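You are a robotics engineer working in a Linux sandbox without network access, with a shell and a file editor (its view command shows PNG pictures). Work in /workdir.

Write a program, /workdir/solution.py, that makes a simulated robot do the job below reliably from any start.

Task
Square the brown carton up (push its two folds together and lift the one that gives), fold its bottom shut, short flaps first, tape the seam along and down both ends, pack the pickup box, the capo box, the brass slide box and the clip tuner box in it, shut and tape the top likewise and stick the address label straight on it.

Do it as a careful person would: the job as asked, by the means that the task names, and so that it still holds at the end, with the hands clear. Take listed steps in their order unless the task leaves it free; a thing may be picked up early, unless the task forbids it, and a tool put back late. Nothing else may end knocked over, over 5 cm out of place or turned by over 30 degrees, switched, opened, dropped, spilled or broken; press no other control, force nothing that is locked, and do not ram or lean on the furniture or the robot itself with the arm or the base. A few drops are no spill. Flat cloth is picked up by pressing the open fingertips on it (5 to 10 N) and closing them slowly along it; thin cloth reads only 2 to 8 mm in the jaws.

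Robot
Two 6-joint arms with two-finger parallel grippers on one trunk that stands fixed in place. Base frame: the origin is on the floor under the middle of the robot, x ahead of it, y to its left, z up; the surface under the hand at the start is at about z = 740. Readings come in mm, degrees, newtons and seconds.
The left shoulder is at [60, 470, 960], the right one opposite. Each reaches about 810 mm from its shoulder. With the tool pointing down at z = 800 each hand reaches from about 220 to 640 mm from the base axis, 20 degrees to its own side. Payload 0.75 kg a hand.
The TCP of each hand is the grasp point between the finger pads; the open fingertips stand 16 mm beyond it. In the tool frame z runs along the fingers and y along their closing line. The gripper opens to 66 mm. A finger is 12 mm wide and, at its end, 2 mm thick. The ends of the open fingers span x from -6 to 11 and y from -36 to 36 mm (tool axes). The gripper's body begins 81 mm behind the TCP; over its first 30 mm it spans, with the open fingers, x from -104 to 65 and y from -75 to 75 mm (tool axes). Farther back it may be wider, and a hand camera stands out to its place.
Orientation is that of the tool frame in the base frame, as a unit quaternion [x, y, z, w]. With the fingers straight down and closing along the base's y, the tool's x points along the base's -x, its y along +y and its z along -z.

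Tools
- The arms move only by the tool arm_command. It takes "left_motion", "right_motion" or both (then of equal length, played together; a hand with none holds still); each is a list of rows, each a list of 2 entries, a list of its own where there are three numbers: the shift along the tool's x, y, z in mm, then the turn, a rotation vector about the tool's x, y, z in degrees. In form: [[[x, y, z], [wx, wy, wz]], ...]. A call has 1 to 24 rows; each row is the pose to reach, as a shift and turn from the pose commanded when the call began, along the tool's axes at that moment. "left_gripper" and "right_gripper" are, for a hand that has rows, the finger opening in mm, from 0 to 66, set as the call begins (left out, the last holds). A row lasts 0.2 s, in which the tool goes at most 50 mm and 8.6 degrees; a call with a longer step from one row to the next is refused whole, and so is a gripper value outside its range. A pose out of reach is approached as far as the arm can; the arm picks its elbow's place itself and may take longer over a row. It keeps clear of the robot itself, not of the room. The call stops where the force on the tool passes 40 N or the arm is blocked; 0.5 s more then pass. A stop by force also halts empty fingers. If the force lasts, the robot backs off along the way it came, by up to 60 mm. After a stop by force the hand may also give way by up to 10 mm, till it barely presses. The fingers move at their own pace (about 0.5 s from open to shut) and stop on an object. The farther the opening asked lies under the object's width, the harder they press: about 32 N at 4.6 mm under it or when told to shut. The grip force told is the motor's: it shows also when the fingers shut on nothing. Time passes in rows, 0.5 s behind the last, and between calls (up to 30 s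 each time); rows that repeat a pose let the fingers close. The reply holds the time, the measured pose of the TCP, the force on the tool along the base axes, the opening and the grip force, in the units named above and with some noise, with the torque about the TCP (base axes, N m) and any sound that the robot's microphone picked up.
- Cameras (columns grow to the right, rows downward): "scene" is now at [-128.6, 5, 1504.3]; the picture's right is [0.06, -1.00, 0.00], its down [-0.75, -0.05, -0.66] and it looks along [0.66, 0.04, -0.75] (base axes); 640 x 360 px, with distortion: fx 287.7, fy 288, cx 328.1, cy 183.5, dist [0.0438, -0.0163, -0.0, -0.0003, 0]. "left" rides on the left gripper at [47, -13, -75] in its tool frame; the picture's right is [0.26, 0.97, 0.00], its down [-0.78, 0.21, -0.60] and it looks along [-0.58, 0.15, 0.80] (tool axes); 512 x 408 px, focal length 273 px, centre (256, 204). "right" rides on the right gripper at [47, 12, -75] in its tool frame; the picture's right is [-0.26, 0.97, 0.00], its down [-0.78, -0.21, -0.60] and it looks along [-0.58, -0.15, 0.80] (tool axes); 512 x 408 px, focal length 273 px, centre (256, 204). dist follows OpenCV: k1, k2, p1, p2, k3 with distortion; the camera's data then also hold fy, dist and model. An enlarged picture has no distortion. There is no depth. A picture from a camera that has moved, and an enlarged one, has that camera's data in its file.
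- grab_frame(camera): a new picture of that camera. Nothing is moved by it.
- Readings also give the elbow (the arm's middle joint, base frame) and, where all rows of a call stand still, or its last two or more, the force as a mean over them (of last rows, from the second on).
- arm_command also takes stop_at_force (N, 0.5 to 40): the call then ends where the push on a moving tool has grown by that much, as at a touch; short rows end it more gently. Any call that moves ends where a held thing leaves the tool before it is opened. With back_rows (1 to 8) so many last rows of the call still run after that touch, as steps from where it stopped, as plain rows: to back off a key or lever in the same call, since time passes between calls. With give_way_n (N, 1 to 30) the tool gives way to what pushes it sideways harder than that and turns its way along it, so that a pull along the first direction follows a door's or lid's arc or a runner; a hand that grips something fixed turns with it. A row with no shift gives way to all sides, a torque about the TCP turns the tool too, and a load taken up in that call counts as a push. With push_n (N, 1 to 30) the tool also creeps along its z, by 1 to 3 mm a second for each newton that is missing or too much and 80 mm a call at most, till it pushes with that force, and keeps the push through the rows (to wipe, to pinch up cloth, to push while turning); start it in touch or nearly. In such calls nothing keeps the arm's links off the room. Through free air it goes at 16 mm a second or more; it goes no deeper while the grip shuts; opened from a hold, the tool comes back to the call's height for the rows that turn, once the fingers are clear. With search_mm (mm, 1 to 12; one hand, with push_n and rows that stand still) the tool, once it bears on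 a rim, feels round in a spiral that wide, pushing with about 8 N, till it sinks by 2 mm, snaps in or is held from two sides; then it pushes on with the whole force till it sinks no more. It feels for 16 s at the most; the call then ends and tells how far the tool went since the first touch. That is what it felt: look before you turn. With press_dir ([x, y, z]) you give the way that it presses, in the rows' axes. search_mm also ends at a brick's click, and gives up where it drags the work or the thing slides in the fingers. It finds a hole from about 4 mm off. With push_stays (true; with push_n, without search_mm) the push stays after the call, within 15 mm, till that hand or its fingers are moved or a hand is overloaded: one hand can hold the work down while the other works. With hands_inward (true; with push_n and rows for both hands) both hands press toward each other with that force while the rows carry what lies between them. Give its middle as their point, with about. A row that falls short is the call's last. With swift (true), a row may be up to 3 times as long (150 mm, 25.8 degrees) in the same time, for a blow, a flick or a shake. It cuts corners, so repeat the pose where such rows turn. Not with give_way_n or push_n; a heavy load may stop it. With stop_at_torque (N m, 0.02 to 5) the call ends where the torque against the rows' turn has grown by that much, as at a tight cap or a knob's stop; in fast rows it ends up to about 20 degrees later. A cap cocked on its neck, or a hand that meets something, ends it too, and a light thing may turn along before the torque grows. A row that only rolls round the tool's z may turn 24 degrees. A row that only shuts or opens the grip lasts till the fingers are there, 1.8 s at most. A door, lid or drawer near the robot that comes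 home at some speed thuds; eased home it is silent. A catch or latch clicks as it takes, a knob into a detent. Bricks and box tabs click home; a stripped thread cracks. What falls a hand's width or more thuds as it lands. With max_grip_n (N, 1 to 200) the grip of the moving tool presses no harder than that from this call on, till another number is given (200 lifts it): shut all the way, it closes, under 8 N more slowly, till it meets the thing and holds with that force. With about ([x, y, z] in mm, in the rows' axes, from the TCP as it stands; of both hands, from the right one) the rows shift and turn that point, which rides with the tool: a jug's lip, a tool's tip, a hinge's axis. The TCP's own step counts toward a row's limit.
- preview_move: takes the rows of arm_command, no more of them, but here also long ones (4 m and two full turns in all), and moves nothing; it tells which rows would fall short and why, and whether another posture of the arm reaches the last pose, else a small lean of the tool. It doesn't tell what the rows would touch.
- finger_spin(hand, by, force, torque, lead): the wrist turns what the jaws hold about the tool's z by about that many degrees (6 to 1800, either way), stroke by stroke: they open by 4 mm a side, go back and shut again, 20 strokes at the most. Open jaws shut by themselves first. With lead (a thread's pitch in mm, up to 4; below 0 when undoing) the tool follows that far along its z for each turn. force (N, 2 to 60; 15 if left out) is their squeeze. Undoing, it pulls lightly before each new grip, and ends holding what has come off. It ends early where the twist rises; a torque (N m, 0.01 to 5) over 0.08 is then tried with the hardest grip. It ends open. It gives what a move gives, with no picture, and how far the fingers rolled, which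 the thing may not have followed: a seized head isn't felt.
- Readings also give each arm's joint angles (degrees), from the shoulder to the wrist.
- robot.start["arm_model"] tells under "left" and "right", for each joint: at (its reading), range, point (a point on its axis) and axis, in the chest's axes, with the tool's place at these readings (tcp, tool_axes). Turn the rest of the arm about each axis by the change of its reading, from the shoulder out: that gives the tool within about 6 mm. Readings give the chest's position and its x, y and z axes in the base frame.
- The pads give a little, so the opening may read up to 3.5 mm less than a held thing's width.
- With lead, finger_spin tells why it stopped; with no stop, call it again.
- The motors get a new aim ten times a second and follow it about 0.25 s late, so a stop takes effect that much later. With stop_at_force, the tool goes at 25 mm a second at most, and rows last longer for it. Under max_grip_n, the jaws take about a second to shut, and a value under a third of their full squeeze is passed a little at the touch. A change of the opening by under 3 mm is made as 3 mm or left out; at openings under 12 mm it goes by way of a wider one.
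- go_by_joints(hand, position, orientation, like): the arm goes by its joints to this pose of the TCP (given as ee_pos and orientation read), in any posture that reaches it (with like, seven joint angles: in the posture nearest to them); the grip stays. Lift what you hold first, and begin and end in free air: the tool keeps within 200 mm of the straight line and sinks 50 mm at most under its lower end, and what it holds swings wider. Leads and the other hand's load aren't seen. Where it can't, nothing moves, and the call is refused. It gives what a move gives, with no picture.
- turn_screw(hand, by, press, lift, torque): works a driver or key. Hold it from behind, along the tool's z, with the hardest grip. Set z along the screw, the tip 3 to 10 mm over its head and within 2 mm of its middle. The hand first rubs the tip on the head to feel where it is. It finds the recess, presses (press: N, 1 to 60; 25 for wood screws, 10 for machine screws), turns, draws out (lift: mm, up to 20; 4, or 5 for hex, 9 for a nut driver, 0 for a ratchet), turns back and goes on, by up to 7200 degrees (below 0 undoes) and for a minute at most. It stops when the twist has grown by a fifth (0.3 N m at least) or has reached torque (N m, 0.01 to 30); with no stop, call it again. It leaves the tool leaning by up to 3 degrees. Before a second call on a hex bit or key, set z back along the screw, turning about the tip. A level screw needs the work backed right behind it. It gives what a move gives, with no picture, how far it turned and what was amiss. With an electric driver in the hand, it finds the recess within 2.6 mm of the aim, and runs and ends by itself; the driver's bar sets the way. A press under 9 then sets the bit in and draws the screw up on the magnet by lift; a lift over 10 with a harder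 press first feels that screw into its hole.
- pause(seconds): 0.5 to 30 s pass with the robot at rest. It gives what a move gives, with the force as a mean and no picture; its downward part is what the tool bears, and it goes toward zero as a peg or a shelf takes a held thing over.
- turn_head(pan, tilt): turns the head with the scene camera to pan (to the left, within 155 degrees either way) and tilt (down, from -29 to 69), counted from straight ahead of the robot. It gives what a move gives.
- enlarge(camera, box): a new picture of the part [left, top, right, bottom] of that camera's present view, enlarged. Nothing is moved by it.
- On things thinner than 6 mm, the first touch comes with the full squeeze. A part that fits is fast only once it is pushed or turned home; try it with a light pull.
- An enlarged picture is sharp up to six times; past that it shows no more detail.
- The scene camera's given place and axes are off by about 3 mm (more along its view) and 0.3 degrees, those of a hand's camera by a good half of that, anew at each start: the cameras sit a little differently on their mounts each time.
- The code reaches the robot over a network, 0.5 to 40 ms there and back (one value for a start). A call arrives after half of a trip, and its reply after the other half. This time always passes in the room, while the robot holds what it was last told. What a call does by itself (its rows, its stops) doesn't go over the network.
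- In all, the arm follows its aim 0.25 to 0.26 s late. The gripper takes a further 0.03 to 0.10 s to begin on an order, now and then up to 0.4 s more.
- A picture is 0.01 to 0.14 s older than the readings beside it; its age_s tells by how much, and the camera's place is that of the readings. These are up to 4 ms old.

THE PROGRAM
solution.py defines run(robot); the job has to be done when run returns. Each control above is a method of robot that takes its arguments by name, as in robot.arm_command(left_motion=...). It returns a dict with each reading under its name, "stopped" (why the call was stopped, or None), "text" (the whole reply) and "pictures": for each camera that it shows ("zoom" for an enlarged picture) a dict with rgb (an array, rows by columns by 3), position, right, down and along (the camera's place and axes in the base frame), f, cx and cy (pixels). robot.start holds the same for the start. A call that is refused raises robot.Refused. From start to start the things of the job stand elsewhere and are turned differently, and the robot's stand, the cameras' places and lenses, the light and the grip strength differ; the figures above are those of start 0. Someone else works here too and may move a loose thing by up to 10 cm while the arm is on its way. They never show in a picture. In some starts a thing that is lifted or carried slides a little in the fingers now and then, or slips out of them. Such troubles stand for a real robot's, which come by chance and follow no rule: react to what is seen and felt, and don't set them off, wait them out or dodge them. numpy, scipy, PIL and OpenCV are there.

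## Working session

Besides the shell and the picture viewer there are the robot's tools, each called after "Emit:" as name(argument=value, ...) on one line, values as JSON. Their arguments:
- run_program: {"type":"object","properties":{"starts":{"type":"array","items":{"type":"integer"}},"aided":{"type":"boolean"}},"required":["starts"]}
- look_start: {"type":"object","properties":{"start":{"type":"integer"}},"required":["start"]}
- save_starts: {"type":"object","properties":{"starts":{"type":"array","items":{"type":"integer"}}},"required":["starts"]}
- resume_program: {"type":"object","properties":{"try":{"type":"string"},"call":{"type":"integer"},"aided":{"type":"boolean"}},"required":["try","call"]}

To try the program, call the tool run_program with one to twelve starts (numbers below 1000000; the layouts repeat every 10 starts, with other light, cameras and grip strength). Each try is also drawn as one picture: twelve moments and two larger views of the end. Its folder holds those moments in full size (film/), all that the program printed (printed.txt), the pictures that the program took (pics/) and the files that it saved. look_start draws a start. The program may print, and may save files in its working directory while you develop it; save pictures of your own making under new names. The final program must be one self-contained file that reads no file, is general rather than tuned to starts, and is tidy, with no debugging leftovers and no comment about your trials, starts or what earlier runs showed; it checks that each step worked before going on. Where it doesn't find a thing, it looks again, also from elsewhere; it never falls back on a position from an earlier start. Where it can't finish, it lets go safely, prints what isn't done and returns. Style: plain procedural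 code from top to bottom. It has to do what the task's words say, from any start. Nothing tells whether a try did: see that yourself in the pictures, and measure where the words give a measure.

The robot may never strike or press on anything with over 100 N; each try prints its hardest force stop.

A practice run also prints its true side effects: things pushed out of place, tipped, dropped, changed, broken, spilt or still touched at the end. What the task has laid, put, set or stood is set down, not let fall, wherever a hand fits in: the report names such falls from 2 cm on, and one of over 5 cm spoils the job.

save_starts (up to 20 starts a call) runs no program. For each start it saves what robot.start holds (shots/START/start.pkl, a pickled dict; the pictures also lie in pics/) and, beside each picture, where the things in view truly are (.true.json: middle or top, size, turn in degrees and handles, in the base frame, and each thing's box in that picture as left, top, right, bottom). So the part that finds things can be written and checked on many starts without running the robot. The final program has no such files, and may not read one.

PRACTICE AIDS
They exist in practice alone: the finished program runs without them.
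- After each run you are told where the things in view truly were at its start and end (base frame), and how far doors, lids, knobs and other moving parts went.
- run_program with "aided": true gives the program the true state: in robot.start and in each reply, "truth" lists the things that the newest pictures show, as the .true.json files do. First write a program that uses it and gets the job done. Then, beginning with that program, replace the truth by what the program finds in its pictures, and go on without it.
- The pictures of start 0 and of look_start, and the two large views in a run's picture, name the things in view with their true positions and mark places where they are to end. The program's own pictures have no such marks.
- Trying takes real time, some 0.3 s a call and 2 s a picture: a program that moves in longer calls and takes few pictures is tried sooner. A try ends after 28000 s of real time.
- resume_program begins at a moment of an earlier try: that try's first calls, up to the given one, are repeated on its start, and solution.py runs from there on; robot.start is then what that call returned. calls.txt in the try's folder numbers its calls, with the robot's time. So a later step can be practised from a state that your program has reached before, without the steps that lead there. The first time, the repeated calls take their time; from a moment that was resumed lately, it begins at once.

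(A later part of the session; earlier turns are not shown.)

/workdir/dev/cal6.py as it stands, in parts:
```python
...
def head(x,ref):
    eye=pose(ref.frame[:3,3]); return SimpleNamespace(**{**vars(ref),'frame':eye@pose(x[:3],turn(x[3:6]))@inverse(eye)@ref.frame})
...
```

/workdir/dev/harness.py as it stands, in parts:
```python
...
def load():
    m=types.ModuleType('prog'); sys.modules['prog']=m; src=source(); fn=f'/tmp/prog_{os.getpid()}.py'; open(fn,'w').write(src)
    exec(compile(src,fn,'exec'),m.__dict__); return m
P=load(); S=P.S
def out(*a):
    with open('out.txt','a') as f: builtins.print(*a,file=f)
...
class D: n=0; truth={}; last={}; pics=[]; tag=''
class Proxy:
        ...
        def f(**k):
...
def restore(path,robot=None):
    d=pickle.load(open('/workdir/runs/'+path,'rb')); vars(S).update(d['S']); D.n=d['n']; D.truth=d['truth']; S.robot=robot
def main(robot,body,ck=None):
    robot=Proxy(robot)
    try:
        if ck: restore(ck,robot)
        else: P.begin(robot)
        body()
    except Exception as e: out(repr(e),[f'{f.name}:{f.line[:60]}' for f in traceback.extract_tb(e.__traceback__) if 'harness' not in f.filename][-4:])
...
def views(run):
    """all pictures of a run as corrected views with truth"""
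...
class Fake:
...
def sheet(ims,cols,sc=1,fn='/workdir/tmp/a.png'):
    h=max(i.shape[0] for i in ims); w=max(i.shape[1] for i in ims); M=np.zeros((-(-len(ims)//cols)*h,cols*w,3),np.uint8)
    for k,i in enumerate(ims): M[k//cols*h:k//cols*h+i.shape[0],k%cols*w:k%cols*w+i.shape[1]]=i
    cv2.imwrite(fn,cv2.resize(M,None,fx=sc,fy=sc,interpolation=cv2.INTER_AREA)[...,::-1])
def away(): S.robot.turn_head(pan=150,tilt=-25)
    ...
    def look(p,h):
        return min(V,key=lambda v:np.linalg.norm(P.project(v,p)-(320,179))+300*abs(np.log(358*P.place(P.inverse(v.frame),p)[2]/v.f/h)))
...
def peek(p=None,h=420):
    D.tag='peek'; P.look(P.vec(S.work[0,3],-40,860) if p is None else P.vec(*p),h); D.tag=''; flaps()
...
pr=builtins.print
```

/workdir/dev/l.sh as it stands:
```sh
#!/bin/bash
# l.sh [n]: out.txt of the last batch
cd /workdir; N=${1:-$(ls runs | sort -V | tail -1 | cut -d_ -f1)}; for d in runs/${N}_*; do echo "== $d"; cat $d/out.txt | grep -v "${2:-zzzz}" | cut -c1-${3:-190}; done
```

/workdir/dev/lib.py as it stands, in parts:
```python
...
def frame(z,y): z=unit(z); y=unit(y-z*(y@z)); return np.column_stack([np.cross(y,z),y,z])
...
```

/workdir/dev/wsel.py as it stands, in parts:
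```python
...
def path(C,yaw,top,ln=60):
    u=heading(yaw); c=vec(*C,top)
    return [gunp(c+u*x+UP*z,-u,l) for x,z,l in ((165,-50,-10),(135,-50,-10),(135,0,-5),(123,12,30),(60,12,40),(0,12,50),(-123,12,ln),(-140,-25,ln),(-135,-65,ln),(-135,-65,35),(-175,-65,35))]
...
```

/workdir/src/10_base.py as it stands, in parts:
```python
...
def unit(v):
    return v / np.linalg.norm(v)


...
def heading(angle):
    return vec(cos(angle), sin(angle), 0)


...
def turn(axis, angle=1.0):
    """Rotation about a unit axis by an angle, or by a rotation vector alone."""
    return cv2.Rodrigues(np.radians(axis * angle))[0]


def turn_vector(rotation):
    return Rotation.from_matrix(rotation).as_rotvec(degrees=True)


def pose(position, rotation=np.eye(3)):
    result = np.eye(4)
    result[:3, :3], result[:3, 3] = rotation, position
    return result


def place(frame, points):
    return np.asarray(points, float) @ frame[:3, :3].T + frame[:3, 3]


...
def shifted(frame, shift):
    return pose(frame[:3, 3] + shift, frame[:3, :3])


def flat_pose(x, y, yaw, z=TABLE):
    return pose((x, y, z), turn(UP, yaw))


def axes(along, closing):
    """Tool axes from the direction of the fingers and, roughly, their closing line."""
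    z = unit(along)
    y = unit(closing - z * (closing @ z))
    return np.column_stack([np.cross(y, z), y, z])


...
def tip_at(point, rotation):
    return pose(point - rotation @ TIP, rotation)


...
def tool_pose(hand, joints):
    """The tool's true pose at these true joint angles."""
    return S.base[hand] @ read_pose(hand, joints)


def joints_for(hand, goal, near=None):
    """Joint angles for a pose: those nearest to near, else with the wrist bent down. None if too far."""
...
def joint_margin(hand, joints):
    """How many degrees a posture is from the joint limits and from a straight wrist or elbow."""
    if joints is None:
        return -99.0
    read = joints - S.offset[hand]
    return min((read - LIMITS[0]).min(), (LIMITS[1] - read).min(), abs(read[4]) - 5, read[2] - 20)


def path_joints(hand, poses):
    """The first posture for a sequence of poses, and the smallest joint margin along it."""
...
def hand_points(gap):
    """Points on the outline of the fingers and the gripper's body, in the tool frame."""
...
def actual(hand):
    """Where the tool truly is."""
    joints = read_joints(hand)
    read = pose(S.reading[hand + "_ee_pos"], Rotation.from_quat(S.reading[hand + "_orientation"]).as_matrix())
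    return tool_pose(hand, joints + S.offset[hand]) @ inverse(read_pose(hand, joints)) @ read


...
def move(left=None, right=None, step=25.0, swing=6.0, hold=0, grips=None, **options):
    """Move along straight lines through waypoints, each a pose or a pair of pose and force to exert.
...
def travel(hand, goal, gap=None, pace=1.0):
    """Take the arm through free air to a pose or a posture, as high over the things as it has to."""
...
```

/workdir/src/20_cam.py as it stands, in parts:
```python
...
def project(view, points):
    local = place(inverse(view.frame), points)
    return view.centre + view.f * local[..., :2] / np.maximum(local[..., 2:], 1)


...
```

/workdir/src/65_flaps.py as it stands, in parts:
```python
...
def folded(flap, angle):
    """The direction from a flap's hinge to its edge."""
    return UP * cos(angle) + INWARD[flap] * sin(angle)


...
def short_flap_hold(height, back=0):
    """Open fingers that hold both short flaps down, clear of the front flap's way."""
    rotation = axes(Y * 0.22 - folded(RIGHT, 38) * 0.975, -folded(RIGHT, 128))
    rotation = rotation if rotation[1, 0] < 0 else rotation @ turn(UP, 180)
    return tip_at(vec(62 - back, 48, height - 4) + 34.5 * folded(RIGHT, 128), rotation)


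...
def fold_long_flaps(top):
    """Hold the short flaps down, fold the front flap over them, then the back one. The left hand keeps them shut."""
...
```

View /workdir/runs/075_start100/film.png

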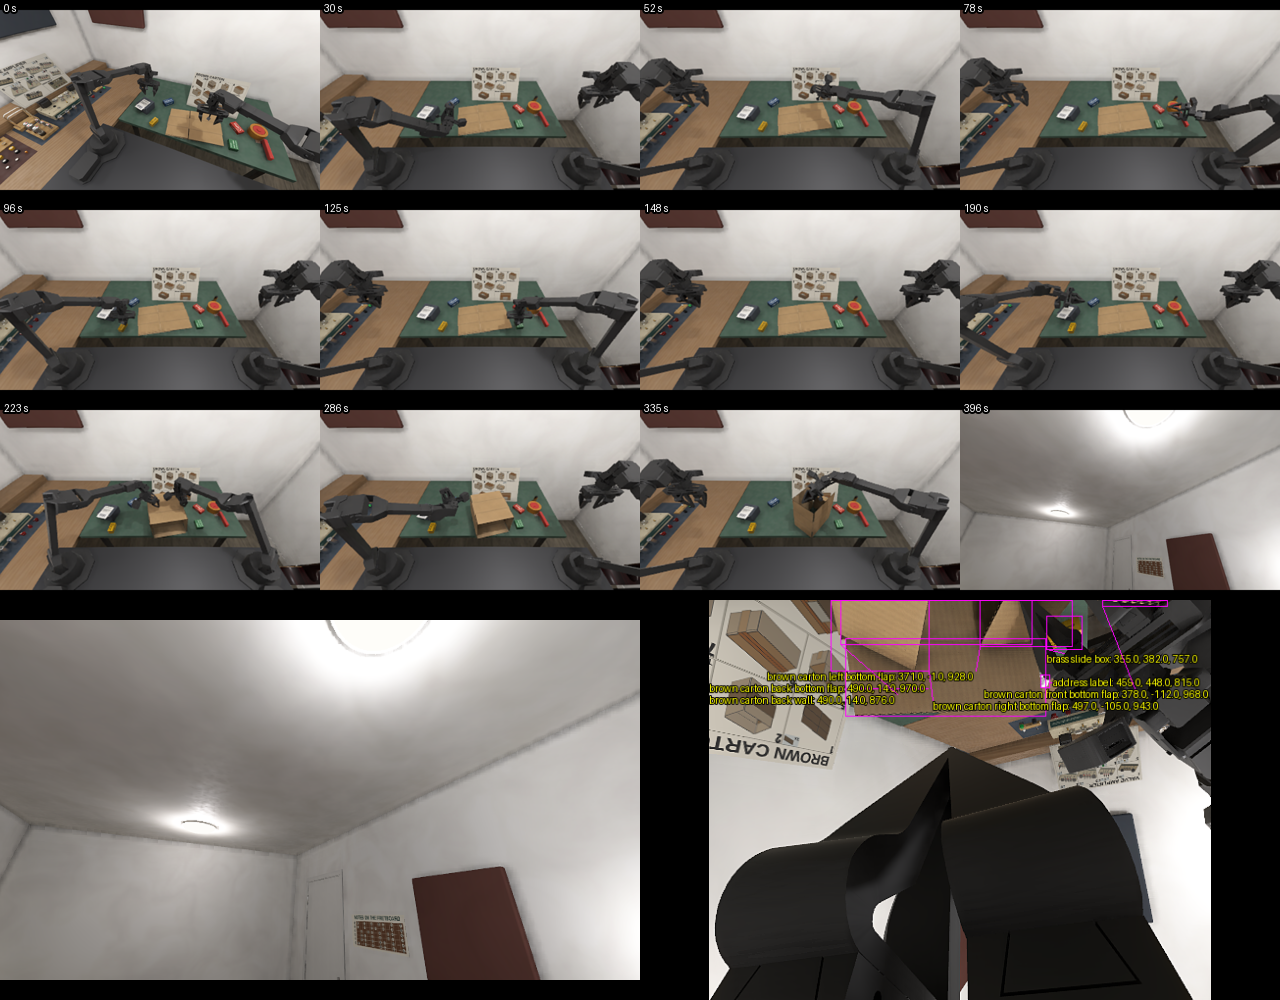

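```bash
cd /workdir; cat dev/exp_hold.py dev/exp_shut.py; grep -n "def ramp" -A14 dev/lib.py; tail -12 runs/075_start100/calls.txt | cut -c1-200
```

```text
import sys; sys.path.insert(0,'/workdir/dev')
from lib import *
def look(): zoom(A(450,-60,940),200); flaps()
def run(robot):
    init(robot,'/workdir/runs/038_start0/ck_short.pkl'); look()
    C,u,w=geo(); v=np.cross(up,u)
    def hold(z,t=38):
        n=lambda a:up*np.cos(np.radians(a))-u*np.sin(np.radians(a))
        R=frame(-n(t)*.975+v*.22,n(t+90))
        if R[:,0]@v>0: R=R@Rz(180)
        return tip(C+62*u+48*v+up*z+34.5*n(t+90),R)
    P,Q=plan('left',[(hold(z)[0]-u*b,hold(z)[1]) for z,b in ((105,25),(70,5),(35,0),(0,0))],flip=False)
    Hg=C-85*w+4*up+75*u
    n=lambda a:up*np.cos(np.radians(a))+v*np.sin(np.radians(a))
    az=np.degrees(np.arctan2(v[1],v[0]))+25
    def push(a,dz=0):
        p=np.interp(a,[30,90],[95,45]); R=tool(az,p)
        E=Hg+85*n(a); dd=np.interp(a,[45,65],[25,-18])
        under=tool(az,p-0)[:,2]*np.cos(.21)-tool(az,p)[:,0]*np.sin(.21)
        X=E+(under*dd if dd>0 else n(a)*dd)-R[:,0]*7+up*dz
        return tip(X,R)
    P2,Q2=plan('right',[push(0,25)]+[push(a) for a in range(0,91,5)],flip=False)
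    jmove('left',[ikp('left',P[0][0]+A(-50,50,60),P[0][1]),Q[0]],lg=66); goto(left=P[0]); off=g.cmd['left'][0]-P[0][0]-3*up; look()
    move(left=[(p[0]+off,p[1]) for p in P[1:3]],step=10); rep('',['left']); look()
    move(left=lean('left',(P[3][0]+off,P[3][1]),-4*up),step=10); rep('',['left']); look(); ckpt('hold')
    jmove('right',[ikp('right',P2[0][0]+A(-30,-90,50),P2[0][1]),Q2[0]],rg=0); goto(right=P2[0]); off=g.cmd['right'][0]-P2[0][0]-3*up; rep('',['right']); look()
    way=[lean('right',(p[0]+off,p[1]),-up*5+v*1.5) for p in P2[1:]]
    move(right=way[:4],step=8,hold=1); rep('',['right']); look()
    move(right=way[4:8],step=8,hold=1); rep('',['right']); look()
    move(left=[sh('left',up*50),sh('left',up*110-u*25),sh('left',up*170-u*120)],step=15); look()
    move(right=way[8:13],step=8,hold=1); rep('',['right']); look()
    move(right=way[13:],step=8,hold=1); rep('',['right']); look(); ckpt('front')
import sys; sys.path.insert(0,'/workdir/dev')
from lib import *
def look(): zoom(A(430,-140,940),260); flaps()
def run(robot):
    init(robot,'/workdir/runs/042_start0/ck_long.pkl'); look()
    C,u,v=geo(); yaw=T('brown carton')['yaw']; C[2]=930
    move(left=sh('left',-u*80+up*60))
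    R=tool(yaw+115,35); P=[tip(arcpt(C-85*v+70*u,v,a,62),R) for a in range(30,91,10)]
    off=reach('right',P,0)
    move(right=[lean('right',(p+off,R),-up*8*i/6) for i,(p,R) in enumerate(P)],step=8,hold=1); rep('front',['right']); look()
    C,u,v=geo(); yaw=T('brown carton')['yaw']; C[2]=930
    R=tool(yaw,45); P=[tip(arcpt(C+85*v-60*u,-v,a,60)-25*v,R) for a in range(10,91,10)]
    off=reach('left',[(P[0][0]+up*50,R)]+P,50)
    W=[lean('left',(p+off,R),-up*9*i/8) for i,(p,R) in enumerate(P)]
    for w in (W[:3],W[3:6],W[6:]): move(left=w,step=8,hold=1); rep('back',['left']); look()
    move(right=[sh('right',up*50),sh('right',up*120-v*100)],left=sh('left',-up*6)); rep(); look(); ckpt('shut')
    getgun(); look(); ckpt('gun')
    C,u,v=geo(); C[2]=928; g.mem['C']=(C,u)
    S=C+u*(122+12+25)-up*50
    P,Q=plan('right',[gunp(S+up*60+u*20,-u,0),gunp(S,-u,-10)],flip=False)
    jmove('right',[Q[0]]); goto(right=P[1]); look(); regrip(); gunrep(C,u); goto(right=gunp(S,-u,-10)); look(); gunrep(C,u); ckpt('start')
257:def ramp(h,Hg,d,sl,end,look,t0=48,L=28,V=4,stops=(20,40,60,90)):
258-    n=lambda a:up*np.cos(np.radians(a))+d*np.sin(np.radians(a))
259-    c=np.sqrt(1-sl@sl); sg=np.sign(np.cross(d,-up)@-sl)
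260-    def pose(a,dz=0):
261-        t=np.interp(a,[40,100],[t0,0]); R=frame(-n(t)*c+sl,sg*n(t+90)); b=max(a,t+22)
262-        return tip(Hg+85*n(a)-L*n(b)-3*n(b+90)+up*dz,R)
263-    As=list(range(0,end+1,5))
264-    P,Q=plan(h,[pose(0,25)]+[pose(a) for a in As],flip=False)
265-    jmove(h,[ikp(h,P[0][0]+A(0,0,40)-unit(sl)*60,P[0][1]),Q[0]],**{h[0]+'g':0})
266-    goto(**{h:P[0]}); off=g.cmd[h][0]-P[0][0]-3*up; rep('ready',[h]); look()
267-    way=[lean(h,(p[0]+off,p[1]),-up*V+d*1.5) for p in P[1:]]
268-    i=0
269-    for s in list(stops)+[end]:
270-        j=As.index(s)+1
271-        if j>i: move(**{h:way[i:j]},step=8,hold=1); rep(str(s),[h]); look()
167 359.3 s arm_command
168 364.9 s arm_command
169 368.6 s arm_command
170 373.0 s arm_command
171 376.1 s arm_command
172 380.4 s arm_command
173 384.5 s arm_command
174 389.9 s arm_command
175 391.4 s arm_command
176 393.3 s arm_command
177 393.3 s enlarge
178 396.1 s turn_head
```

```bash
cd /workdir; cat >> dev/harness.py <<'E'
def trace(p=None,h=420,names=('move',),hands=True):
    """picture + truth after every move"""
    for name in names:
        def w(*a,_f=getattr(P,name),**k):
            r=_f(*a,**k); hs=[x for x in P.HANDS if k.get(x) is not None]
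            fr=[f for f in traceback.extract_stack() if 'prog_' in f.filename or 'solution' in f.filename]
            if hs: out(f'[{D.n}] {fr[-1].name}',*[f'{x[0]}{P.actual(x)[:3,3]} lag{P.lag(x)} r{P.turn_vector(P.actual(x)[:3,:3]@P.aim(x)[:3,:3].T).round()}' for x in hs]); peek(p,h)
            return r
        setattr(P,name,w)
E
cat > dev/p.py <<'E'
# p.py run [cols scale from to crop]: montage of the peek pictures
import sys; sys.path.insert(0,'/workdir/dev')
from harness import *
a=sys.argv[1:]+[None]*6
run=a[0] if a[0] and a[0]!='-' else sorted(os.listdir('/workdir/runs'),key=lambda s:int(s.split('_')[0]))[-1]
V=[v for v in views(run) if (v.tag=='peek' or a[5]=='all') and int(a[3] or 0)<=v.n<=int(a[4] or 9999)]
ims=[]
for v in V:
    im=np.ascontiguousarray(v.rgb[:,110:530] if v.kind=='zoom' and a[5]!='all' else v.rgb); cv2.putText(im,str(v.n),(5,25),0,.8,(255,255,0),2); ims.append(im)
sheet(ims,int(a[1] or 4),float(a[2] or .8))
E
cat > solution.py <<'E'
import sys; sys.path.insert(0,'/workdir/dev')
from harness import *
from prog import *
def body():
    trace((430,-60,950),330)
    try: fold_long_flaps(flat_pose(432,-64,-38.9,927))
    finally: away()
def run(robot): main(robot,body,'075_start100/ck_165_fold_long_flaps.pkl')
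E
```

```text
(no output)
```

Emit:
resume_program(try="075_start100", call=165, aided=true)

```text
start 100: the program ran to its end; ended at 396 s after 19 calls; force stops 1, the hardest at 41 N; side effects: parcel left bottom is still touched; parcel front bottom is still touched; picture: runs/076_start100/film.png
truly, at the start (base frame, mm): brown carton middle [452.0, 88.0, 742.0], turned -81.0 degrees; pickup box middle [623.0, 274.0, 758.0], turned -42.0 degrees; brown carton inside top [408.0, 81.0, 828.0], turned -81.0 degrees; capo box middle [549.0, -303.0, 753.0], turned 36.0 degrees; brass slide box middle [365.0, 306.0, 757.0], turned -17.0 degrees; clip tuner box middle [388.0, -270.0, 755.0], turned 7.0 degrees; address label middle [459.0, 448.0, 815.0], turned -105.0 degrees; brown carton back bottom flap middle [385.0, -94.0, 752.0], turned to 0.0 degrees (shut 90.0, open 0.0); label feeder middle [484.0, 441.0, 777.0], turned -105.0 degrees; brown carton back wall middle [477.0, -80.0, 752.0], turned to 178.0 degrees (shut 90.0, open 0.0); brown carton front bottom flap middle [359.0, 74.0, 742.0], turned to 0.0 degrees (shut 90.0, open 0.0); brown carton left bottom flap middle [358.0, 109.0, 749.0], turned to 0.0 degrees (shut 90.0, open 0.0); brown carton left wall middle [447.0, 123.0, 749.0], turned to 2.0 degrees (shut 90.0, open 0.0); brown carton back top flap middle [570.0, -66.0, 752.0], turned to 0.0 degrees (shut 90.0, open 0.0); brown carton left top flap middle [536.0, 136.0, 749.0], turned to 0.0 degrees (shut 90.0, open 0.0); brown carton front top flap middle [545.0, 102.0, 742.0], turned to 0.0 degrees (shut 90.0, open 0.0)
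truly, at the end (base frame, mm): brown carton middle [377.0, -115.0, 875.0], turned -41.0 degrees; pickup box middle [623.0, 274.0, 758.0], turned -42.0 degrees; brown carton inside top [433.0, -50.0, 920.0], turned -41.0 degrees; capo box middle [549.0, -303.0, 753.0], turned 36.0 degrees; brass slide box middle [355.0, 382.0, 757.0], turned -180.0 degrees; clip tuner box middle [388.0, -270.0, 755.0], turned 7.0 degrees; address label middle [459.0, 448.0, 815.0], turned -105.0 degrees; brown carton left bottom flap middle [374.0, -1.0, 928.0], turned to 82.8 degrees (shut 90.0, open 0.0); brown carton front bottom flap middle [380.0, -112.0, 968.0], turned to 7.6 degrees (shut 90.0, open 0.0); brown carton left wall middle [342.0, 28.0, 876.0], turned to 88.5 degrees (shut 90.0, open 0.0); brown carton back bottom flap middle [493.0, 14.0, 970.0], turned to -1.5 degrees (shut 90.0, open 0.0); brown carton back wall middle [493.0, 14.0, 876.0], turned to 91.5 degrees (shut 90.0, open 0.0); brown carton right bottom flap middle [499.0, -105.0, 943.0], turned to 61.9 degrees (shut 90.0, open 0.0); brown carton left top flap middle [343.0, 29.0, 786.0], turned to -0.0 degrees (shut 90.0, open 0.0); brown carton front top flap middle [383.0, -109.0, 782.0], turned to 10.8 degrees (shut 90.0, open 0.0); brown carton right wall middle [528.0, -130.0, 876.0], turned to 88.5 degrees (shut 90.0, open 0.0)
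truly, parts that move: brown carton back bottom flap turns from 90 (shut) to 0 (open) degrees: 0 at the start, -1.5 to 0.4 on the way, -1.5 at the end; brown carton back wall turns from 90 (shut) to 0 (open) degrees: 178 at the start, 91.1 to 178 on the way, 91.5 at the end; brown carton front bottom flap turns from 90 (shut) to 0 (open) degrees: 0 at the start, 0 to 18.5 on the way, 7.6 at the end; brown carton left bottom flap turns from 90 (shut) to 0 (open) degrees: 0 at the start, 0 to 119.8 on the way, 82.8 at the end; brown carton left wall turns from 90 (shut) to 0 (open) degrees: 2 at the start, 2 to 88.9 on the way, 88.5 at the end; brown carton back top flap turns from 90 (shut) to 0 (open) degrees: 0 at the start, 0 to 14 on the way, 14 at the end; brown carton left top flap turns from 90 (shut) to 0 (open) degrees: 0 at the start, 0 to 0 on the way, -0 at the end; brown carton front top flap turns from 90 (shut) to 0 (open) degrees: 0 at the start, -4.7 to 10.8 on the way, 10.8 at the end
```

```bash
cd /workdir; dev/l.sh; python3 dev/p.py - 4 .8
```

```text
== runs/076_start100
[169] fold_long_flaps l[481.8 -45.9 932.2] lag[ 2.2 -0.7 18.1] r[-0. -2. -0.]
   T rbf=76 rw=88 lbf=91 lw=88 | [369.0, -124.0, 876.0] -39.0 90
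[171] fold_long_flaps r[ 469.2 -132.8 1022.4] lag[ 1.9 -3.5 13.5] r[ 1. -2. -0.]
   T rbf=75 fbf=18 rw=88 lbf=91 btf=14 lw=88 | [384.0, -113.0, 876.0] -38.0 91
[173] fold_long_flaps l[ 386.9   29.  1083.7] lag[ 0.8 -1.1 -0.4] r[0. 0. 0.]
   T fbf=18 rbf=76 rw=88 lbf=91 lw=88 ftf=-5 | [384.0, -113.0, 876.0] -38.0 91
  [175] STOP stopped in row 19 (right hand): the force on the tool passed its limit at 41 N (the readings are from after the stop); the commanded pose is now the measured one
[175] fold_long_flaps r[ 479.4 -115.2 1013.3] lag[0.2 0.2 0.3] r[ 0. -0. -0.]
   T rbf=66 fbf=6 rw=89 lbf=78 lw=89 | [387.0, -111.0, 876.0] -37.0 90
[177] fold_long_flaps l[ 411.4   49.9 1054.6] lag[ 3.4 -1.8 -5.7] r[1. 0. 0.]
   T rbf=62 fbf=6 lbf=77 rw=89 lw=89 | [388.0, -111.0, 876.0] -37.0 90
[180] fold_long_flaps l[375.8 -26.4 951.6] lag[-0.7 -7.2 11.3] r[-2.  1.  1.]
   T lbf=83 rbf=62 fbf=8 lw=88 rw=88 ftf=10 | [377.0, -115.0, 875.0] -40.0 90
[182] nudge r[ 416.3 -192.3 1129.8] lag[-0.2  0.9 -3.1] r[-0.  0. -0.]
   T lbf=83 fbf=8 lw=88 rbf=62 ftf=11 rw=88 | [377.0, -115.0, 875.0] -40.0 90
```

View /workdir/tmp/a.png

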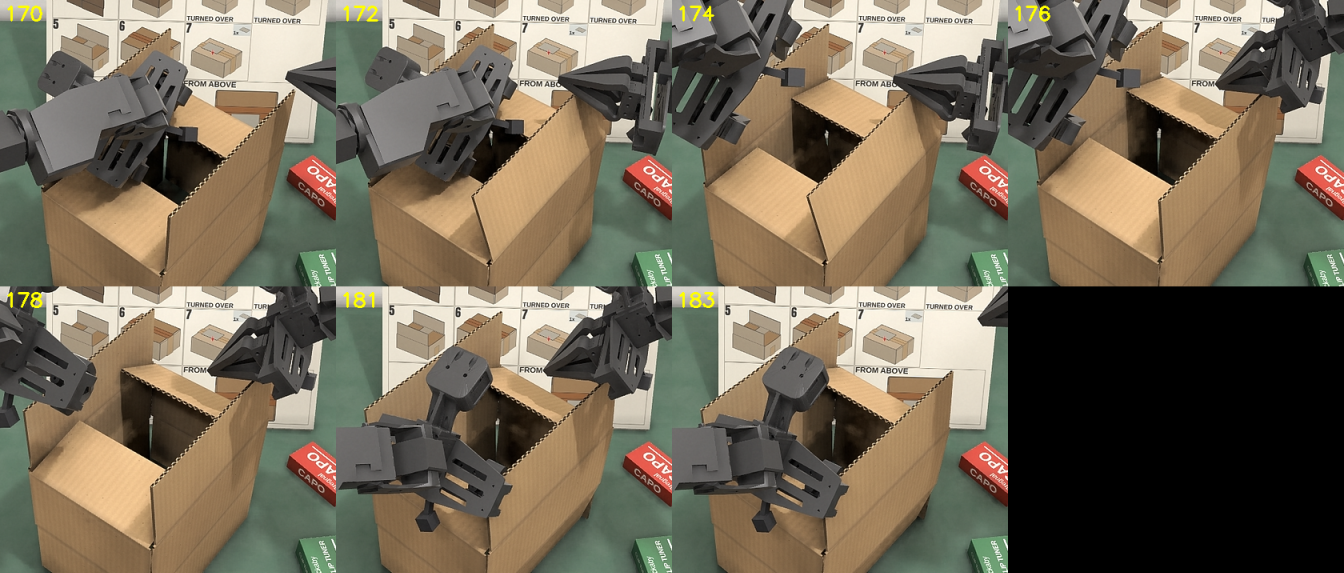

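```bash
cd /workdir; cat runs/041_start0/out.txt | cut -c1-220 | head -30; cat > tmp/t2.py <<'E'
import sys; sys.path.insert(0,'/workdir/dev')
from harness import *
from prog import *
restore('075_start100/ck_165_fold_long_flaps.pkl')
V=views('076_start100'); ims=[]
for v in V:
    if v.n in (170,181):
        T=tool_pose('left',v.joints['left']); 
        if v.n==170: T=shifted(T,vec(2.2,-.7,18.1))
        else: T=shifted(T,vec(-.7,-7.2,11.3))
        im=cv2.resize(v.rgb,None,fx=2,fy=2,interpolation=cv2.INTER_CUBIC)
        for p in project(v,place(T,hand_points(66 if v.n==170 else 50))): cv2.circle(im,tuple(int(2*x) for x in p),3,(255,0,0),-1)
        ims.append(im[:,200:900])
sheet(ims,2)
pr(place(short_flap_hold(0),hand_points(66))[24:].round())
E
python3 tmp/t2.py
```

```text
   T lbf=62 rbf=59 rw=88 | [385.0, -143.0, 876.0] -42.0 90
plan left -7.0 [ 57.9  47.4  32.3 -23.9  68.2 112.8] [ 57.2  55.4  37.2 -26.4  56.3 118.3]
plan right 30.0 [  16.1   12.2  121.7  117.8   70.7 -140.2] [ 25.9  19.9  97.4  51.7  41.3 -80.9]
   T lbf=62 rbf=59 rw=88 | [385.0, -143.0, 876.0] -42.0 90
[138]  | l p[491.6 -63.5 959.2] e[-0.1 -4.5 -7.9] r[ 0.8  0.4 -0.5] F[ 6.  -8.6  4. ] gap65.4
   T rbf=59 lbf=72 rw=88 | [383.0, -140.0, 876.0] -42.0 90
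[140]  | l p[493.  -62.9 927. ] e[ 3.  -5.4  5.8] r[ 0.  -1.  -0.7] F[  5.7 -10.9   9.1] gap65.4
   T rbf=82 rw=88 lbf=93 | [380.0, -136.0, 876.0] -42.0 90
CKPT hold 141
[146]  | r p[ 444.3 -187.  1049.9] e[-0.3 -4.4  3.1] r[ 0.7 -0.3 -0.4] F[-3.8 -2.5  1.4] gap0.0
   T rbf=82 rw=88 lbf=93 | [380.0, -136.0, 876.0] -42.0 90
[148]  | r p[ 460.2 -170.3 1036.3] e[ 2.1 -4.8 29.3] r[ 3.2 -3.5 -1. ] F[-4.  -3.5 14.2] gap0.0
   T rbf=82 fbf=15 rw=88 lbf=93 | [380.0, -135.0, 876.0] -42.0 90
[150]  | r p[ 479.5 -146.8 1021.3] e[ 3.4 -1.8 28. ] r[ 3.1 -3.2 -0.9] F[ 0.7 -0.6 11.6] gap0.0
   T rbf=83 fbf=37 rw=88 lbf=93 | [379.0, -136.0, 876.0] -42.0 90
   T rbf=84 fbf=42 rw=88 lbf=89 ftf=5 | [376.0, -140.0, 876.0] -42.0 90
[154]  | r p[ 478.6 -146.6  965.8] e[-3.4  5.5  2.9] r[ 1.1 -0.3  0.4] F[1.2 1.9 0.1] gap0.0
   T rbf=89 fbf=79 rw=88 lbf=90 | [358.0, -169.0, 876.0] -43.0 90
[156]  | r p[ 482.6 -145.6  941.5] e[-0.5  1.  12.4] r[ 1.3 -0.8  0.2] F[-5.1 -2.2  4.6] gap0.0
   T rbf=95 rw=88 fbf=87 lbf=90 | [359.0, -174.0, 876.0] -44.0 90
CKPT front 157
[[  40.   49.   91.]
 [  23.   43.  111.]
 [  10.   49.   68.]
 [  -6.   43.   88.]
 [ -20.   49.   44.]
 [ -36.   43.   65.]
 [ -49.   49.   21.]
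 [ -66.   43.   42.]
 [ -79.   49.   -2.]
 [ -95.   43.   19.]
 [  45.   10.   84.]
 [  29.    4.  104.]
 [  16.   10.   61.]
 [  -0.    4.   82.]
 [ -14.   10.   37.]
 [ -30.    4.   58.]
 [ -44.   10.   14.]
 [ -60.    4.   35.]
 [ -73.   10.   -9.]
 [ -89.    4.   12.]
 [  14.  -32.   50.]
 [ -10.  -32.   32.]
 [ -33.  -32.   13.]
 [  -8.  -43.   79.]
 [ -32.  -43.   60.]
 [ -56.  -43.   42.]
 [ -12.   84.   84.]
 [ -36.   84.   65.]
 [ -59.   84.   47.]
 [ -20.  130.   93.]
 [ -43.  130.   75.]
 [ -67.  130.   57.]
 [ -47.  122.  128.]
 [ -71.  122.  110.]
 [ -94.  122.   91.]
 [ -67.  -29.  154.]
 [ -91.  -29.  136.]
 [-114.  -29.  117.]
 [ -76.   35.  165.]
 [-100.   35.  147.]
 [-123.   35.  128.]]
```

View /workdir/tmp/a.png

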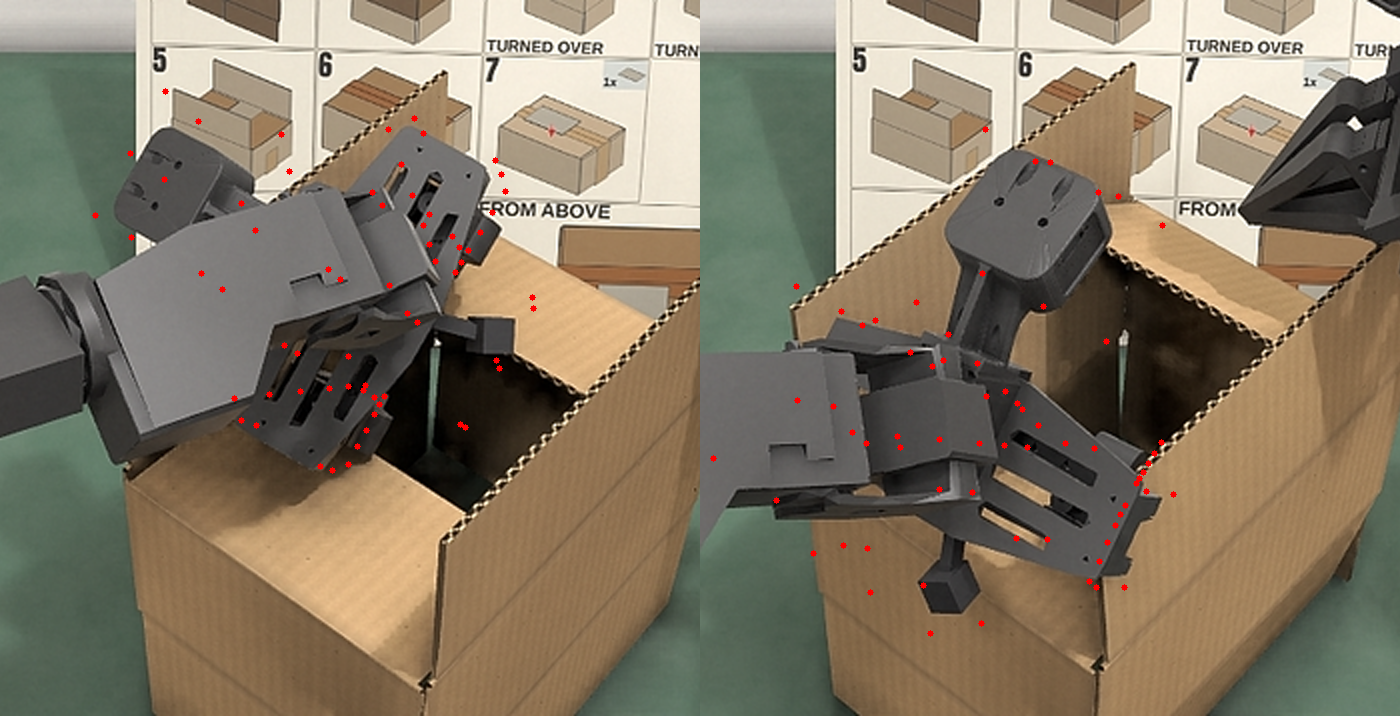

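```bash
cd /workdir; cat > solution.py <<'E'
import sys; sys.path.insert(0,'/workdir/dev')
from harness import *
from prog import *
def hold(height,back,t,sl,u,v):
    R=axes(Y*sl-folded(RIGHT,t)*np.sqrt(1-sl*sl),-folded(RIGHT,90+t)); R=R if R[1,0]<0 else R@turn(UP,180)
    return tip_at(vec(u-back,v,height-4)+34.5*folded(RIGHT,90+t),R)
def body():
    top=flat_pose(432,-64,-38.9,927)
    try:
        travel('left',top@hold(130,40,38,.22,62,48),66)
        for a in ((30,.22,62,48),(30,.32,62,54),(24,.25,58,50),(30,.32,70,54),(34,.4,62,58),(24,.35,50,58),(30,.32,54,46)):
            move(left=[top@hold(*w,*a) for w in ((105,25),(70,5),(35,0))]+[at(top,hold(0,0,*a),-UP*6)],step=10,hold=1)
            out(a,lag('left')@top[:3,:3],path_joints('left',[aim('left')])[1]); peek((430,-60,950),330)
            move(left=[top@hold(*w,*a) for w in ((50,0),(105,25))],step=20)
            t=D.last['brown carton']; top=flat_pose(*(np.array(t['centre'][:2])+heading(t['yaw']+90)[:2]*85.5+(5,-1)),t['yaw'],927)
    finally: away()
def run(robot): main(robot,body,'075_start100/ck_165_fold_long_flaps.pkl')
E
```

```text
(no output)
```

Emit:
resume_program(try="075_start100", call=165, aided=true)

```text
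start 100: the program ran to its end; ended at 360 s after 2 calls; force stops 0; side effects: none; picture: runs/077_start100/film.png
truly, at the start (base frame, mm): brown carton middle [452.0, 88.0, 742.0], turned -81.0 degrees; pickup box middle [623.0, 274.0, 758.0], turned -42.0 degrees; brown carton inside top [408.0, 81.0, 828.0], turned -81.0 degrees; capo box middle [549.0, -303.0, 753.0], turned 36.0 degrees; brass slide box middle [365.0, 306.0, 757.0], turned -17.0 degrees; clip tuner box middle [388.0, -270.0, 755.0], turned 7.0 degrees; address label middle [459.0, 448.0, 815.0], turned -105.0 degrees; brown carton back bottom flap middle [385.0, -94.0, 752.0], turned to 0.0 degrees (shut 90.0, open 0.0); label feeder middle [484.0, 441.0, 777.0], turned -105.0 degrees; brown carton back wall middle [477.0, -80.0, 752.0], turned to 178.0 degrees (shut 90.0, open 0.0); brown carton front bottom flap middle [359.0, 74.0, 742.0], turned to 0.0 degrees (shut 90.0, open 0.0); brown carton left bottom flap middle [358.0, 109.0, 749.0], turned to 0.0 degrees (shut 90.0, open 0.0); brown carton left wall middle [447.0, 123.0, 749.0], turned to 2.0 degrees (shut 90.0, open 0.0); brown carton back top flap middle [570.0, -66.0, 752.0], turned to 0.0 degrees (shut 90.0, open 0.0); brown carton left top flap middle [536.0, 136.0, 749.0], turned to 0.0 degrees (shut 90.0, open 0.0); brown carton front top flap middle [545.0, 102.0, 742.0], turned to 0.0 degrees (shut 90.0, open 0.0)
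truly, at the end (base frame, mm): brown carton middle [373.0, -129.0, 876.0], turned -39.0 degrees; pickup box middle [623.0, 274.0, 758.0], turned -42.0 degrees; brown carton inside top [427.0, -62.0, 921.0], turned -39.0 degrees; capo box middle [549.0, -303.0, 753.0], turned 36.0 degrees; brass slide box middle [355.0, 382.0, 757.0], turned -180.0 degrees; clip tuner box middle [388.0, -270.0, 755.0], turned 7.0 degrees; address label middle [459.0, 448.0, 815.0], turned -105.0 degrees; brown carton back bottom flap middle [488.0, 2.0, 970.0], turned to -1.4 degrees (shut 90.0, open 0.0); brown carton left bottom flap middle [365.0, -13.0, 941.0], turned to 66.1 degrees (shut 90.0, open 0.0); brown carton right bottom flap middle [495.0, -116.0, 944.0], turned to 61.9 degrees (shut 90.0, open 0.0); brown carton front bottom flap middle [373.0, -129.0, 970.0], turned to 1.0 degrees (shut 90.0, open 0.0); brown carton back wall middle [487.0, 1.0, 876.0], turned to 92.1 degrees (shut 90.0, open 0.0); brown carton left wall middle [336.0, 13.0, 876.0], turned to 87.9 degrees (shut 90.0, open 0.0); brown carton right wall middle [524.0, -141.0, 876.0], turned to 87.9 degrees (shut 90.0, open 0.0); brown carton back top flap middle [487.0, 1.0, 783.0], turned to 0.6 degrees (shut 90.0, open 0.0); brown carton left top flap middle [336.0, 13.0, 787.0], turned to -0.0 degrees (shut 90.0, open 0.0)
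truly, parts that move: brown carton back bottom flap turns from 90 (shut) to 0 (open) degrees: 0 at the start, -1.4 to 0 on the way, -1.4 at the end; brown carton back wall turns from 90 (shut) to 0 (open) degrees: 178 at the start, 92.1 to 178 on the way, 92.1 at the end; brown carton front bottom flap turns from 90 (shut) to 0 (open) degrees: 0 at the start, 0 to 1 on the way, 1 at the end; brown carton left bottom flap turns from 90 (shut) to 0 (open) degrees: 0 at the start, 0 to 66.1 on the way, 66.1 at the end; brown carton left wall turns from 90 (shut) to 0 (open) degrees: 2 at the start, 2 to 87.9 on the way, 87.9 at the end; brown carton back top flap turns from 90 (shut) to 0 (open) degrees: 0 at the start, 0 to 0.6 on the way, 0.6 at the end; brown carton left top flap turns from 90 (shut) to 0 (open) degrees: 0 at the start, 0 to 0 on the way, -0 at the end; brown carton front top flap turns from 90 (shut) to 0 (open) degrees: 0 at the start, 0 to 0 on the way, 0 at the end
```

```bash
cd /workdir; dev/l.sh
```

```text
== runs/077_start100
Failed('the left hand cannot reach far enough') ['body:move(left=[top@hold(*w,*a) for w in ((105,25),(70,5),(35,0))', 'move:need(joints is not None, f"the {hand} hand cannot reach far ', 'ne
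```

```bash
cd /workdir; python3 - <<'E'
s=open('solution.py').read()
s=s.replace("    R=axes(Y*sl","    t+=height/10; R=axes(Y*sl")
s=s.replace("((30,.22,62,48),(30,.32,62,54),(24,.25,58,50),(30,.32,70,54),(34,.4,62,58),(24,.35,50,58),(30,.32,54,46))","((34,.38,62,64),(34,.38,54,64),(34,.3,56,56),(38,.38,56,64),(31,.35,50,62),(34,.22,56,40))")
open('solution.py','w').write(s)
E
cat > tmp/t3.py <<'E'
exec(open('/workdir/solution.py').read())
restore('075_start100/ck_165_fold_long_flaps.pkl')
top=flat_pose(432,-64,-38.9,927)
for a in ((34,.38,62,64),(34,.38,54,64),(34,.3,56,56),(38,.38,56,64),(31,.35,50,62),(34,.22,56,40)):
    pr(a,[round(joint_margin('left',joints_for('left',top@hold(*w,*a)))) for w in ((130,40),(105,25),(70,5),(35,0),(0,0),(-10,0))])
E
python3 tmp/t3.py
```

```text
(34, 0.38, 62, 64) [35, 30, 21, 17, 13, 12]
(34, 0.38, 54, 64) [35, 32, 24, 20, 16, 15]
(34, 0.3, 56, 56) [38, 34, 26, 22, 18, 17]
(38, 0.38, 56, 64) [29, 32, 26, 22, 19, 18]
(31, 0.35, 50, 62) [38, 33, 25, 20, 16, 15]
(34, 0.22, 56, 40) [40, 35, 27, 23, 19, 18]
```

Emit:
resume_program(try="075_start100", call=165, aided=true)

```text
start 100: the program ran to its end; ended at 365 s after 6 calls; force stops 1, the hardest at 40 N; side effects: parcel back bottom is still touched; picture: runs/078_start100/film.png
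truly, at the start (base frame, mm): brown carton middle [452.0, 88.0, 742.0], turned -81.0 degrees; pickup box middle [623.0, 274.0, 758.0], turned -42.0 degrees; brown carton inside top [408.0, 81.0, 828.0], turned -81.0 degrees; capo box middle [549.0, -303.0, 753.0], turned 36.0 degrees; brass slide box middle [365.0, 306.0, 757.0], turned -17.0 degrees; clip tuner box middle [388.0, -270.0, 755.0], turned 7.0 degrees; address label middle [459.0, 448.0, 815.0], turned -105.0 degrees; brown carton back bottom flap middle [385.0, -94.0, 752.0], turned to 0.0 degrees (shut 90.0, open 0.0); label feeder middle [484.0, 441.0, 777.0], turned -105.0 degrees; brown carton back wall middle [477.0, -80.0, 752.0], turned to 178.0 degrees (shut 90.0, open 0.0); brown carton front bottom flap middle [359.0, 74.0, 742.0], turned to 0.0 degrees (shut 90.0, open 0.0); brown carton left bottom flap middle [358.0, 109.0, 749.0], turned to 0.0 degrees (shut 90.0, open 0.0); brown carton left wall middle [447.0, 123.0, 749.0], turned to 2.0 degrees (shut 90.0, open 0.0); brown carton back top flap middle [570.0, -66.0, 752.0], turned to 0.0 degrees (shut 90.0, open 0.0); brown carton left top flap middle [536.0, 136.0, 749.0], turned to 0.0 degrees (shut 90.0, open 0.0); brown carton front top flap middle [545.0, 102.0, 742.0], turned to 0.0 degrees (shut 90.0, open 0.0)
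truly, at the end (base frame, mm): brown carton middle [355.0, -245.0, 876.0], turned -31.0 degrees; pickup box middle [623.0, 274.0, 758.0], turned -42.0 degrees; brown carton inside top [400.0, -171.0, 921.0], turned -31.0 degrees; capo box middle [549.0, -303.0, 753.0], turned 36.0 degrees; brass slide box middle [355.0, 382.0, 757.0], turned -180.0 degrees; clip tuner box middle [355.0, -308.0, 755.0], turned -3.0 degrees; address label middle [459.0, 448.0, 815.0], turned -105.0 degrees; brown carton back bottom flap middle [467.0, -79.0, 961.0], turned to -37.7 degrees (shut 90.0, open 0.0); brown carton back wall middle [453.0, -102.0, 876.0], turned to 93.4 degrees (shut 90.0, open 0.0); brown carton left bottom flap middle [331.0, -132.0, 944.0], turned to 61.2 degrees (shut 90.0, open 0.0); brown carton right bottom flap middle [477.0, -215.0, 943.0], turned to 61.8 degrees (shut 90.0, open 0.0); brown carton left wall middle [300.0, -111.0, 876.0], turned to 86.6 degrees (shut 90.0, open 0.0); brown carton back top flap middle [456.0, -97.0, 783.0], turned to -7.3 degrees (shut 90.0, open 0.0); brown carton front bottom flap middle [355.0, -246.0, 970.0], turned to -1.7 degrees (shut 90.0, open 0.0); brown carton right wall middle [509.0, -236.0, 876.0], turned to 86.6 degrees (shut 90.0, open 0.0); brown carton left top flap middle [299.0, -110.0, 786.0], turned to -1.4 degrees (shut 90.0, open 0.0)
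truly, parts that move: brown carton back bottom flap turns from 90 (shut) to 0 (open) degrees: 0 at the start, -38.5 to 3.7 on the way, -37.7 at the end; brown carton back wall turns from 90 (shut) to 0 (open) degrees: 178 at the start, 90.7 to 178 on the way, 93.4 at the end; brown carton front bottom flap turns from 90 (shut) to 0 (open) degrees: 0 at the start, -1.8 to 1 on the way, -1.7 at the end; brown carton left bottom flap turns from 90 (shut) to 0 (open) degrees: 0 at the start, 0 to 61.7 on the way, 61.2 at the end; brown carton left wall turns from 90 (shut) to 0 (open) degrees: 2 at the start, 2 to 89.3 on the way, 86.6 at the end; brown carton back top flap turns from 90 (shut) to 0 (open) degrees: 0 at the start, -7.3 to 0.1 on the way, -7.3 at the end; brown carton left top flap turns from 90 (shut) to 0 (open) degrees: 0 at the start, -1.5 to 0 on the way, -1.4 at the end; brown carton front top flap turns from 90 (shut) to 0 (open) degrees: 0 at the start, 0 to 0 on the way, 0 at the end
```

```bash
cd /workdir; dev/l.sh
```

```text
== runs/078_start100
  [168] STOP stopped in row 11 (left hand): the force on the tool passed its limit at 40 N (the readings are from after the stop); the commanded pose is now the measured one
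(34, 0.38, 62, 64) [0.2 0.2 0.1] 16.59999999999993
   T bbf=-20 lbf=61 rbf=62 fbf=-2 lw=87 rw=87 btf=-6 | [369.0, -207.0, 876.0] -40.0 90
Failed('the left hand cannot reach far enough') ['body:move(left=[top@hold(*w,*a) for w in ((105,25),(70,5),(35,0))', 'move:need(joints is not None, f"the {hand} hand cannot reach far ', 'ne
```

```bash
cd /workdir; cat > solution.py <<'E'
import sys; sys.path.insert(0,'/workdir/dev')
from harness import *
from prog import *
def body():
    p=vec(330,230,1200); eye=S.head.frame[:3,3]
    try:
        for k in (0,1):
            d=unit(p-eye); z=unit(np.cross(d,UP)); 
            T=pose(p+z*40,axes(z,d)@turn(UP,90*k))
            T=max((T,T@pose(0,turn(UP,180))),key=lambda T:joint_margin('left',joints_for('left',T)))
            travel('left',T,66); D.tag='peek'; v=look(place(T,(-20,0,-70)),260); pickle.dump((v,actual('left')),open(f'hand{k}.pkl','wb'))
    finally: away()
def run(robot): main(robot,body,'075_start100/ck_165_fold_long_flaps.pkl')
E
cat > tmp/t4.py <<'E'
import sys; sys.path.insert(0,'/workdir/dev')
from harness import *
from prog import *
run=sorted(glob.glob('/workdir/runs/*'))[-1]; ims=[]
for k in (0,1):
    v,T=pickle.load(open(f'{run}/hand{k}.pkl','rb'))
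    a,z=np.meshgrid(np.arange(-125,100,1/3),np.arange(-210,30,1/3))
    pts=np.dstack([a,0*a,z] if k==0 else [0*a,a,z])
    px=project(v,place(T,pts)).astype(np.float32); im=cv2.remap(v.rgb,px,None,cv2.INTER_CUBIC)
    im=(255*(im/255)**.6).astype(np.uint8)
    for x in range(-120,100,20): cv2.line(im,((x+125)*3,0),((x+125)*3,720),(0,200,255),1); cv2.putText(im,str(x),((x+125)*3,12),0,.4,(255,0,0),1)
    for x in range(-200,30,20): cv2.line(im,(0,(x+210)*3),(700,(x+210)*3),(0,200,255),1); cv2.putText(im,str(x),(0,(x+210)*3),0,.4,(255,0,0),1)
    ims.append(im)
sheet(ims,2)
E
```

```text
(no output)
```

Emit:
resume_program(try="075_start100", call=165)

```text
start 100: the program ran to its end; ended at 364 s after 6 calls; force stops 0; side effects: none; picture: runs/079_start100/film.png
truly, at the start (base frame, mm): brown carton middle [452.0, 88.0, 742.0], turned -81.0 degrees; pickup box middle [623.0, 274.0, 758.0], turned -42.0 degrees; brown carton inside top [408.0, 81.0, 828.0], turned -81.0 degrees; capo box middle [549.0, -303.0, 753.0], turned 36.0 degrees; brass slide box middle [365.0, 306.0, 757.0], turned -17.0 degrees; clip tuner box middle [388.0, -270.0, 755.0], turned 7.0 degrees; address label middle [459.0, 448.0, 815.0], turned -105.0 degrees; brown carton back bottom flap middle [385.0, -94.0, 752.0], turned to 0.0 degrees (shut 90.0, open 0.0); label feeder middle [484.0, 441.0, 777.0], turned -105.0 degrees; brown carton back wall middle [477.0, -80.0, 752.0], turned to 178.0 degrees (shut 90.0, open 0.0); brown carton front bottom flap middle [359.0, 74.0, 742.0], turned to 0.0 degrees (shut 90.0, open 0.0); brown carton left bottom flap middle [358.0, 109.0, 749.0], turned to 0.0 degrees (shut 90.0, open 0.0); brown carton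 left wall middle [447.0, 123.0, 749.0], turned to 2.0 degrees (shut 90.0, open 0.0); brown carton back top flap middle [570.0, -66.0, 752.0], turned to 0.0 degrees (shut 90.0, open 0.0); brown carton left top flap middle [536.0, 136.0, 749.0], turned to 0.0 degrees (shut 90.0, open 0.0); brown carton front top flap middle [545.0, 102.0, 742.0], turned to 0.0 degrees (shut 90.0, open 0.0)
truly, at the end (base frame, mm): brown carton middle [373.0, -129.0, 876.0], turned -39.0 degrees; pickup box middle [623.0, 274.0, 758.0], turned -42.0 degrees; capo box middle [549.0, -303.0, 753.0], turned 36.0 degrees; brass slide box middle [355.0, 382.0, 757.0], turned -180.0 degrees; clip tuner box middle [388.0, -270.0, 755.0], turned 7.0 degrees; address label middle [459.0, 448.0, 815.0], turned -105.0 degrees; brown carton back bottom flap middle [488.0, 2.0, 970.0], turned to -1.4 degrees (shut 90.0, open 0.0); brown carton left bottom flap middle [365.0, -13.0, 941.0], turned to 66.1 degrees (shut 90.0, open 0.0); red tape gun middle [516.0, -443.0, 769.0], turned 5.0 degrees
truly, parts that move: brown carton back bottom flap turns from 90 (shut) to 0 (open) degrees: 0 at the start, -1.4 to 0 on the way, -1.4 at the end; brown carton back wall turns from 90 (shut) to 0 (open) degrees: 178 at the start, 92.1 to 178 on the way, 92.1 at the end; brown carton front bottom flap turns from 90 (shut) to 0 (open) degrees: 0 at the start, 0 to 1 on the way, 1 at the end; brown carton left bottom flap turns from 90 (shut) to 0 (open) degrees: 0 at the start, 0 to 66.1 on the way, 66.1 at the end; brown carton left wall turns from 90 (shut) to 0 (open) degrees: 2 at the start, 2 to 87.9 on the way, 87.9 at the end; brown carton back top flap turns from 90 (shut) to 0 (open) degrees: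 0 at the start, 0 to 0 on the way, 0 at the end; brown carton left top flap turns from 90 (shut) to 0 (open) degrees: 0 at the start, 0 to 0 on the way, -0 at the end; brown carton front top flap turns from 90 (shut) to 0 (open) degrees: 0 at the start, 0 to 0 on the way, 0 at the end
```

```bash
cd /workdir; dev/l.sh; python3 tmp/t4.py
```

```text
== runs/079_start100cat: runs/079_start100/out.txt: No such file or directory
```

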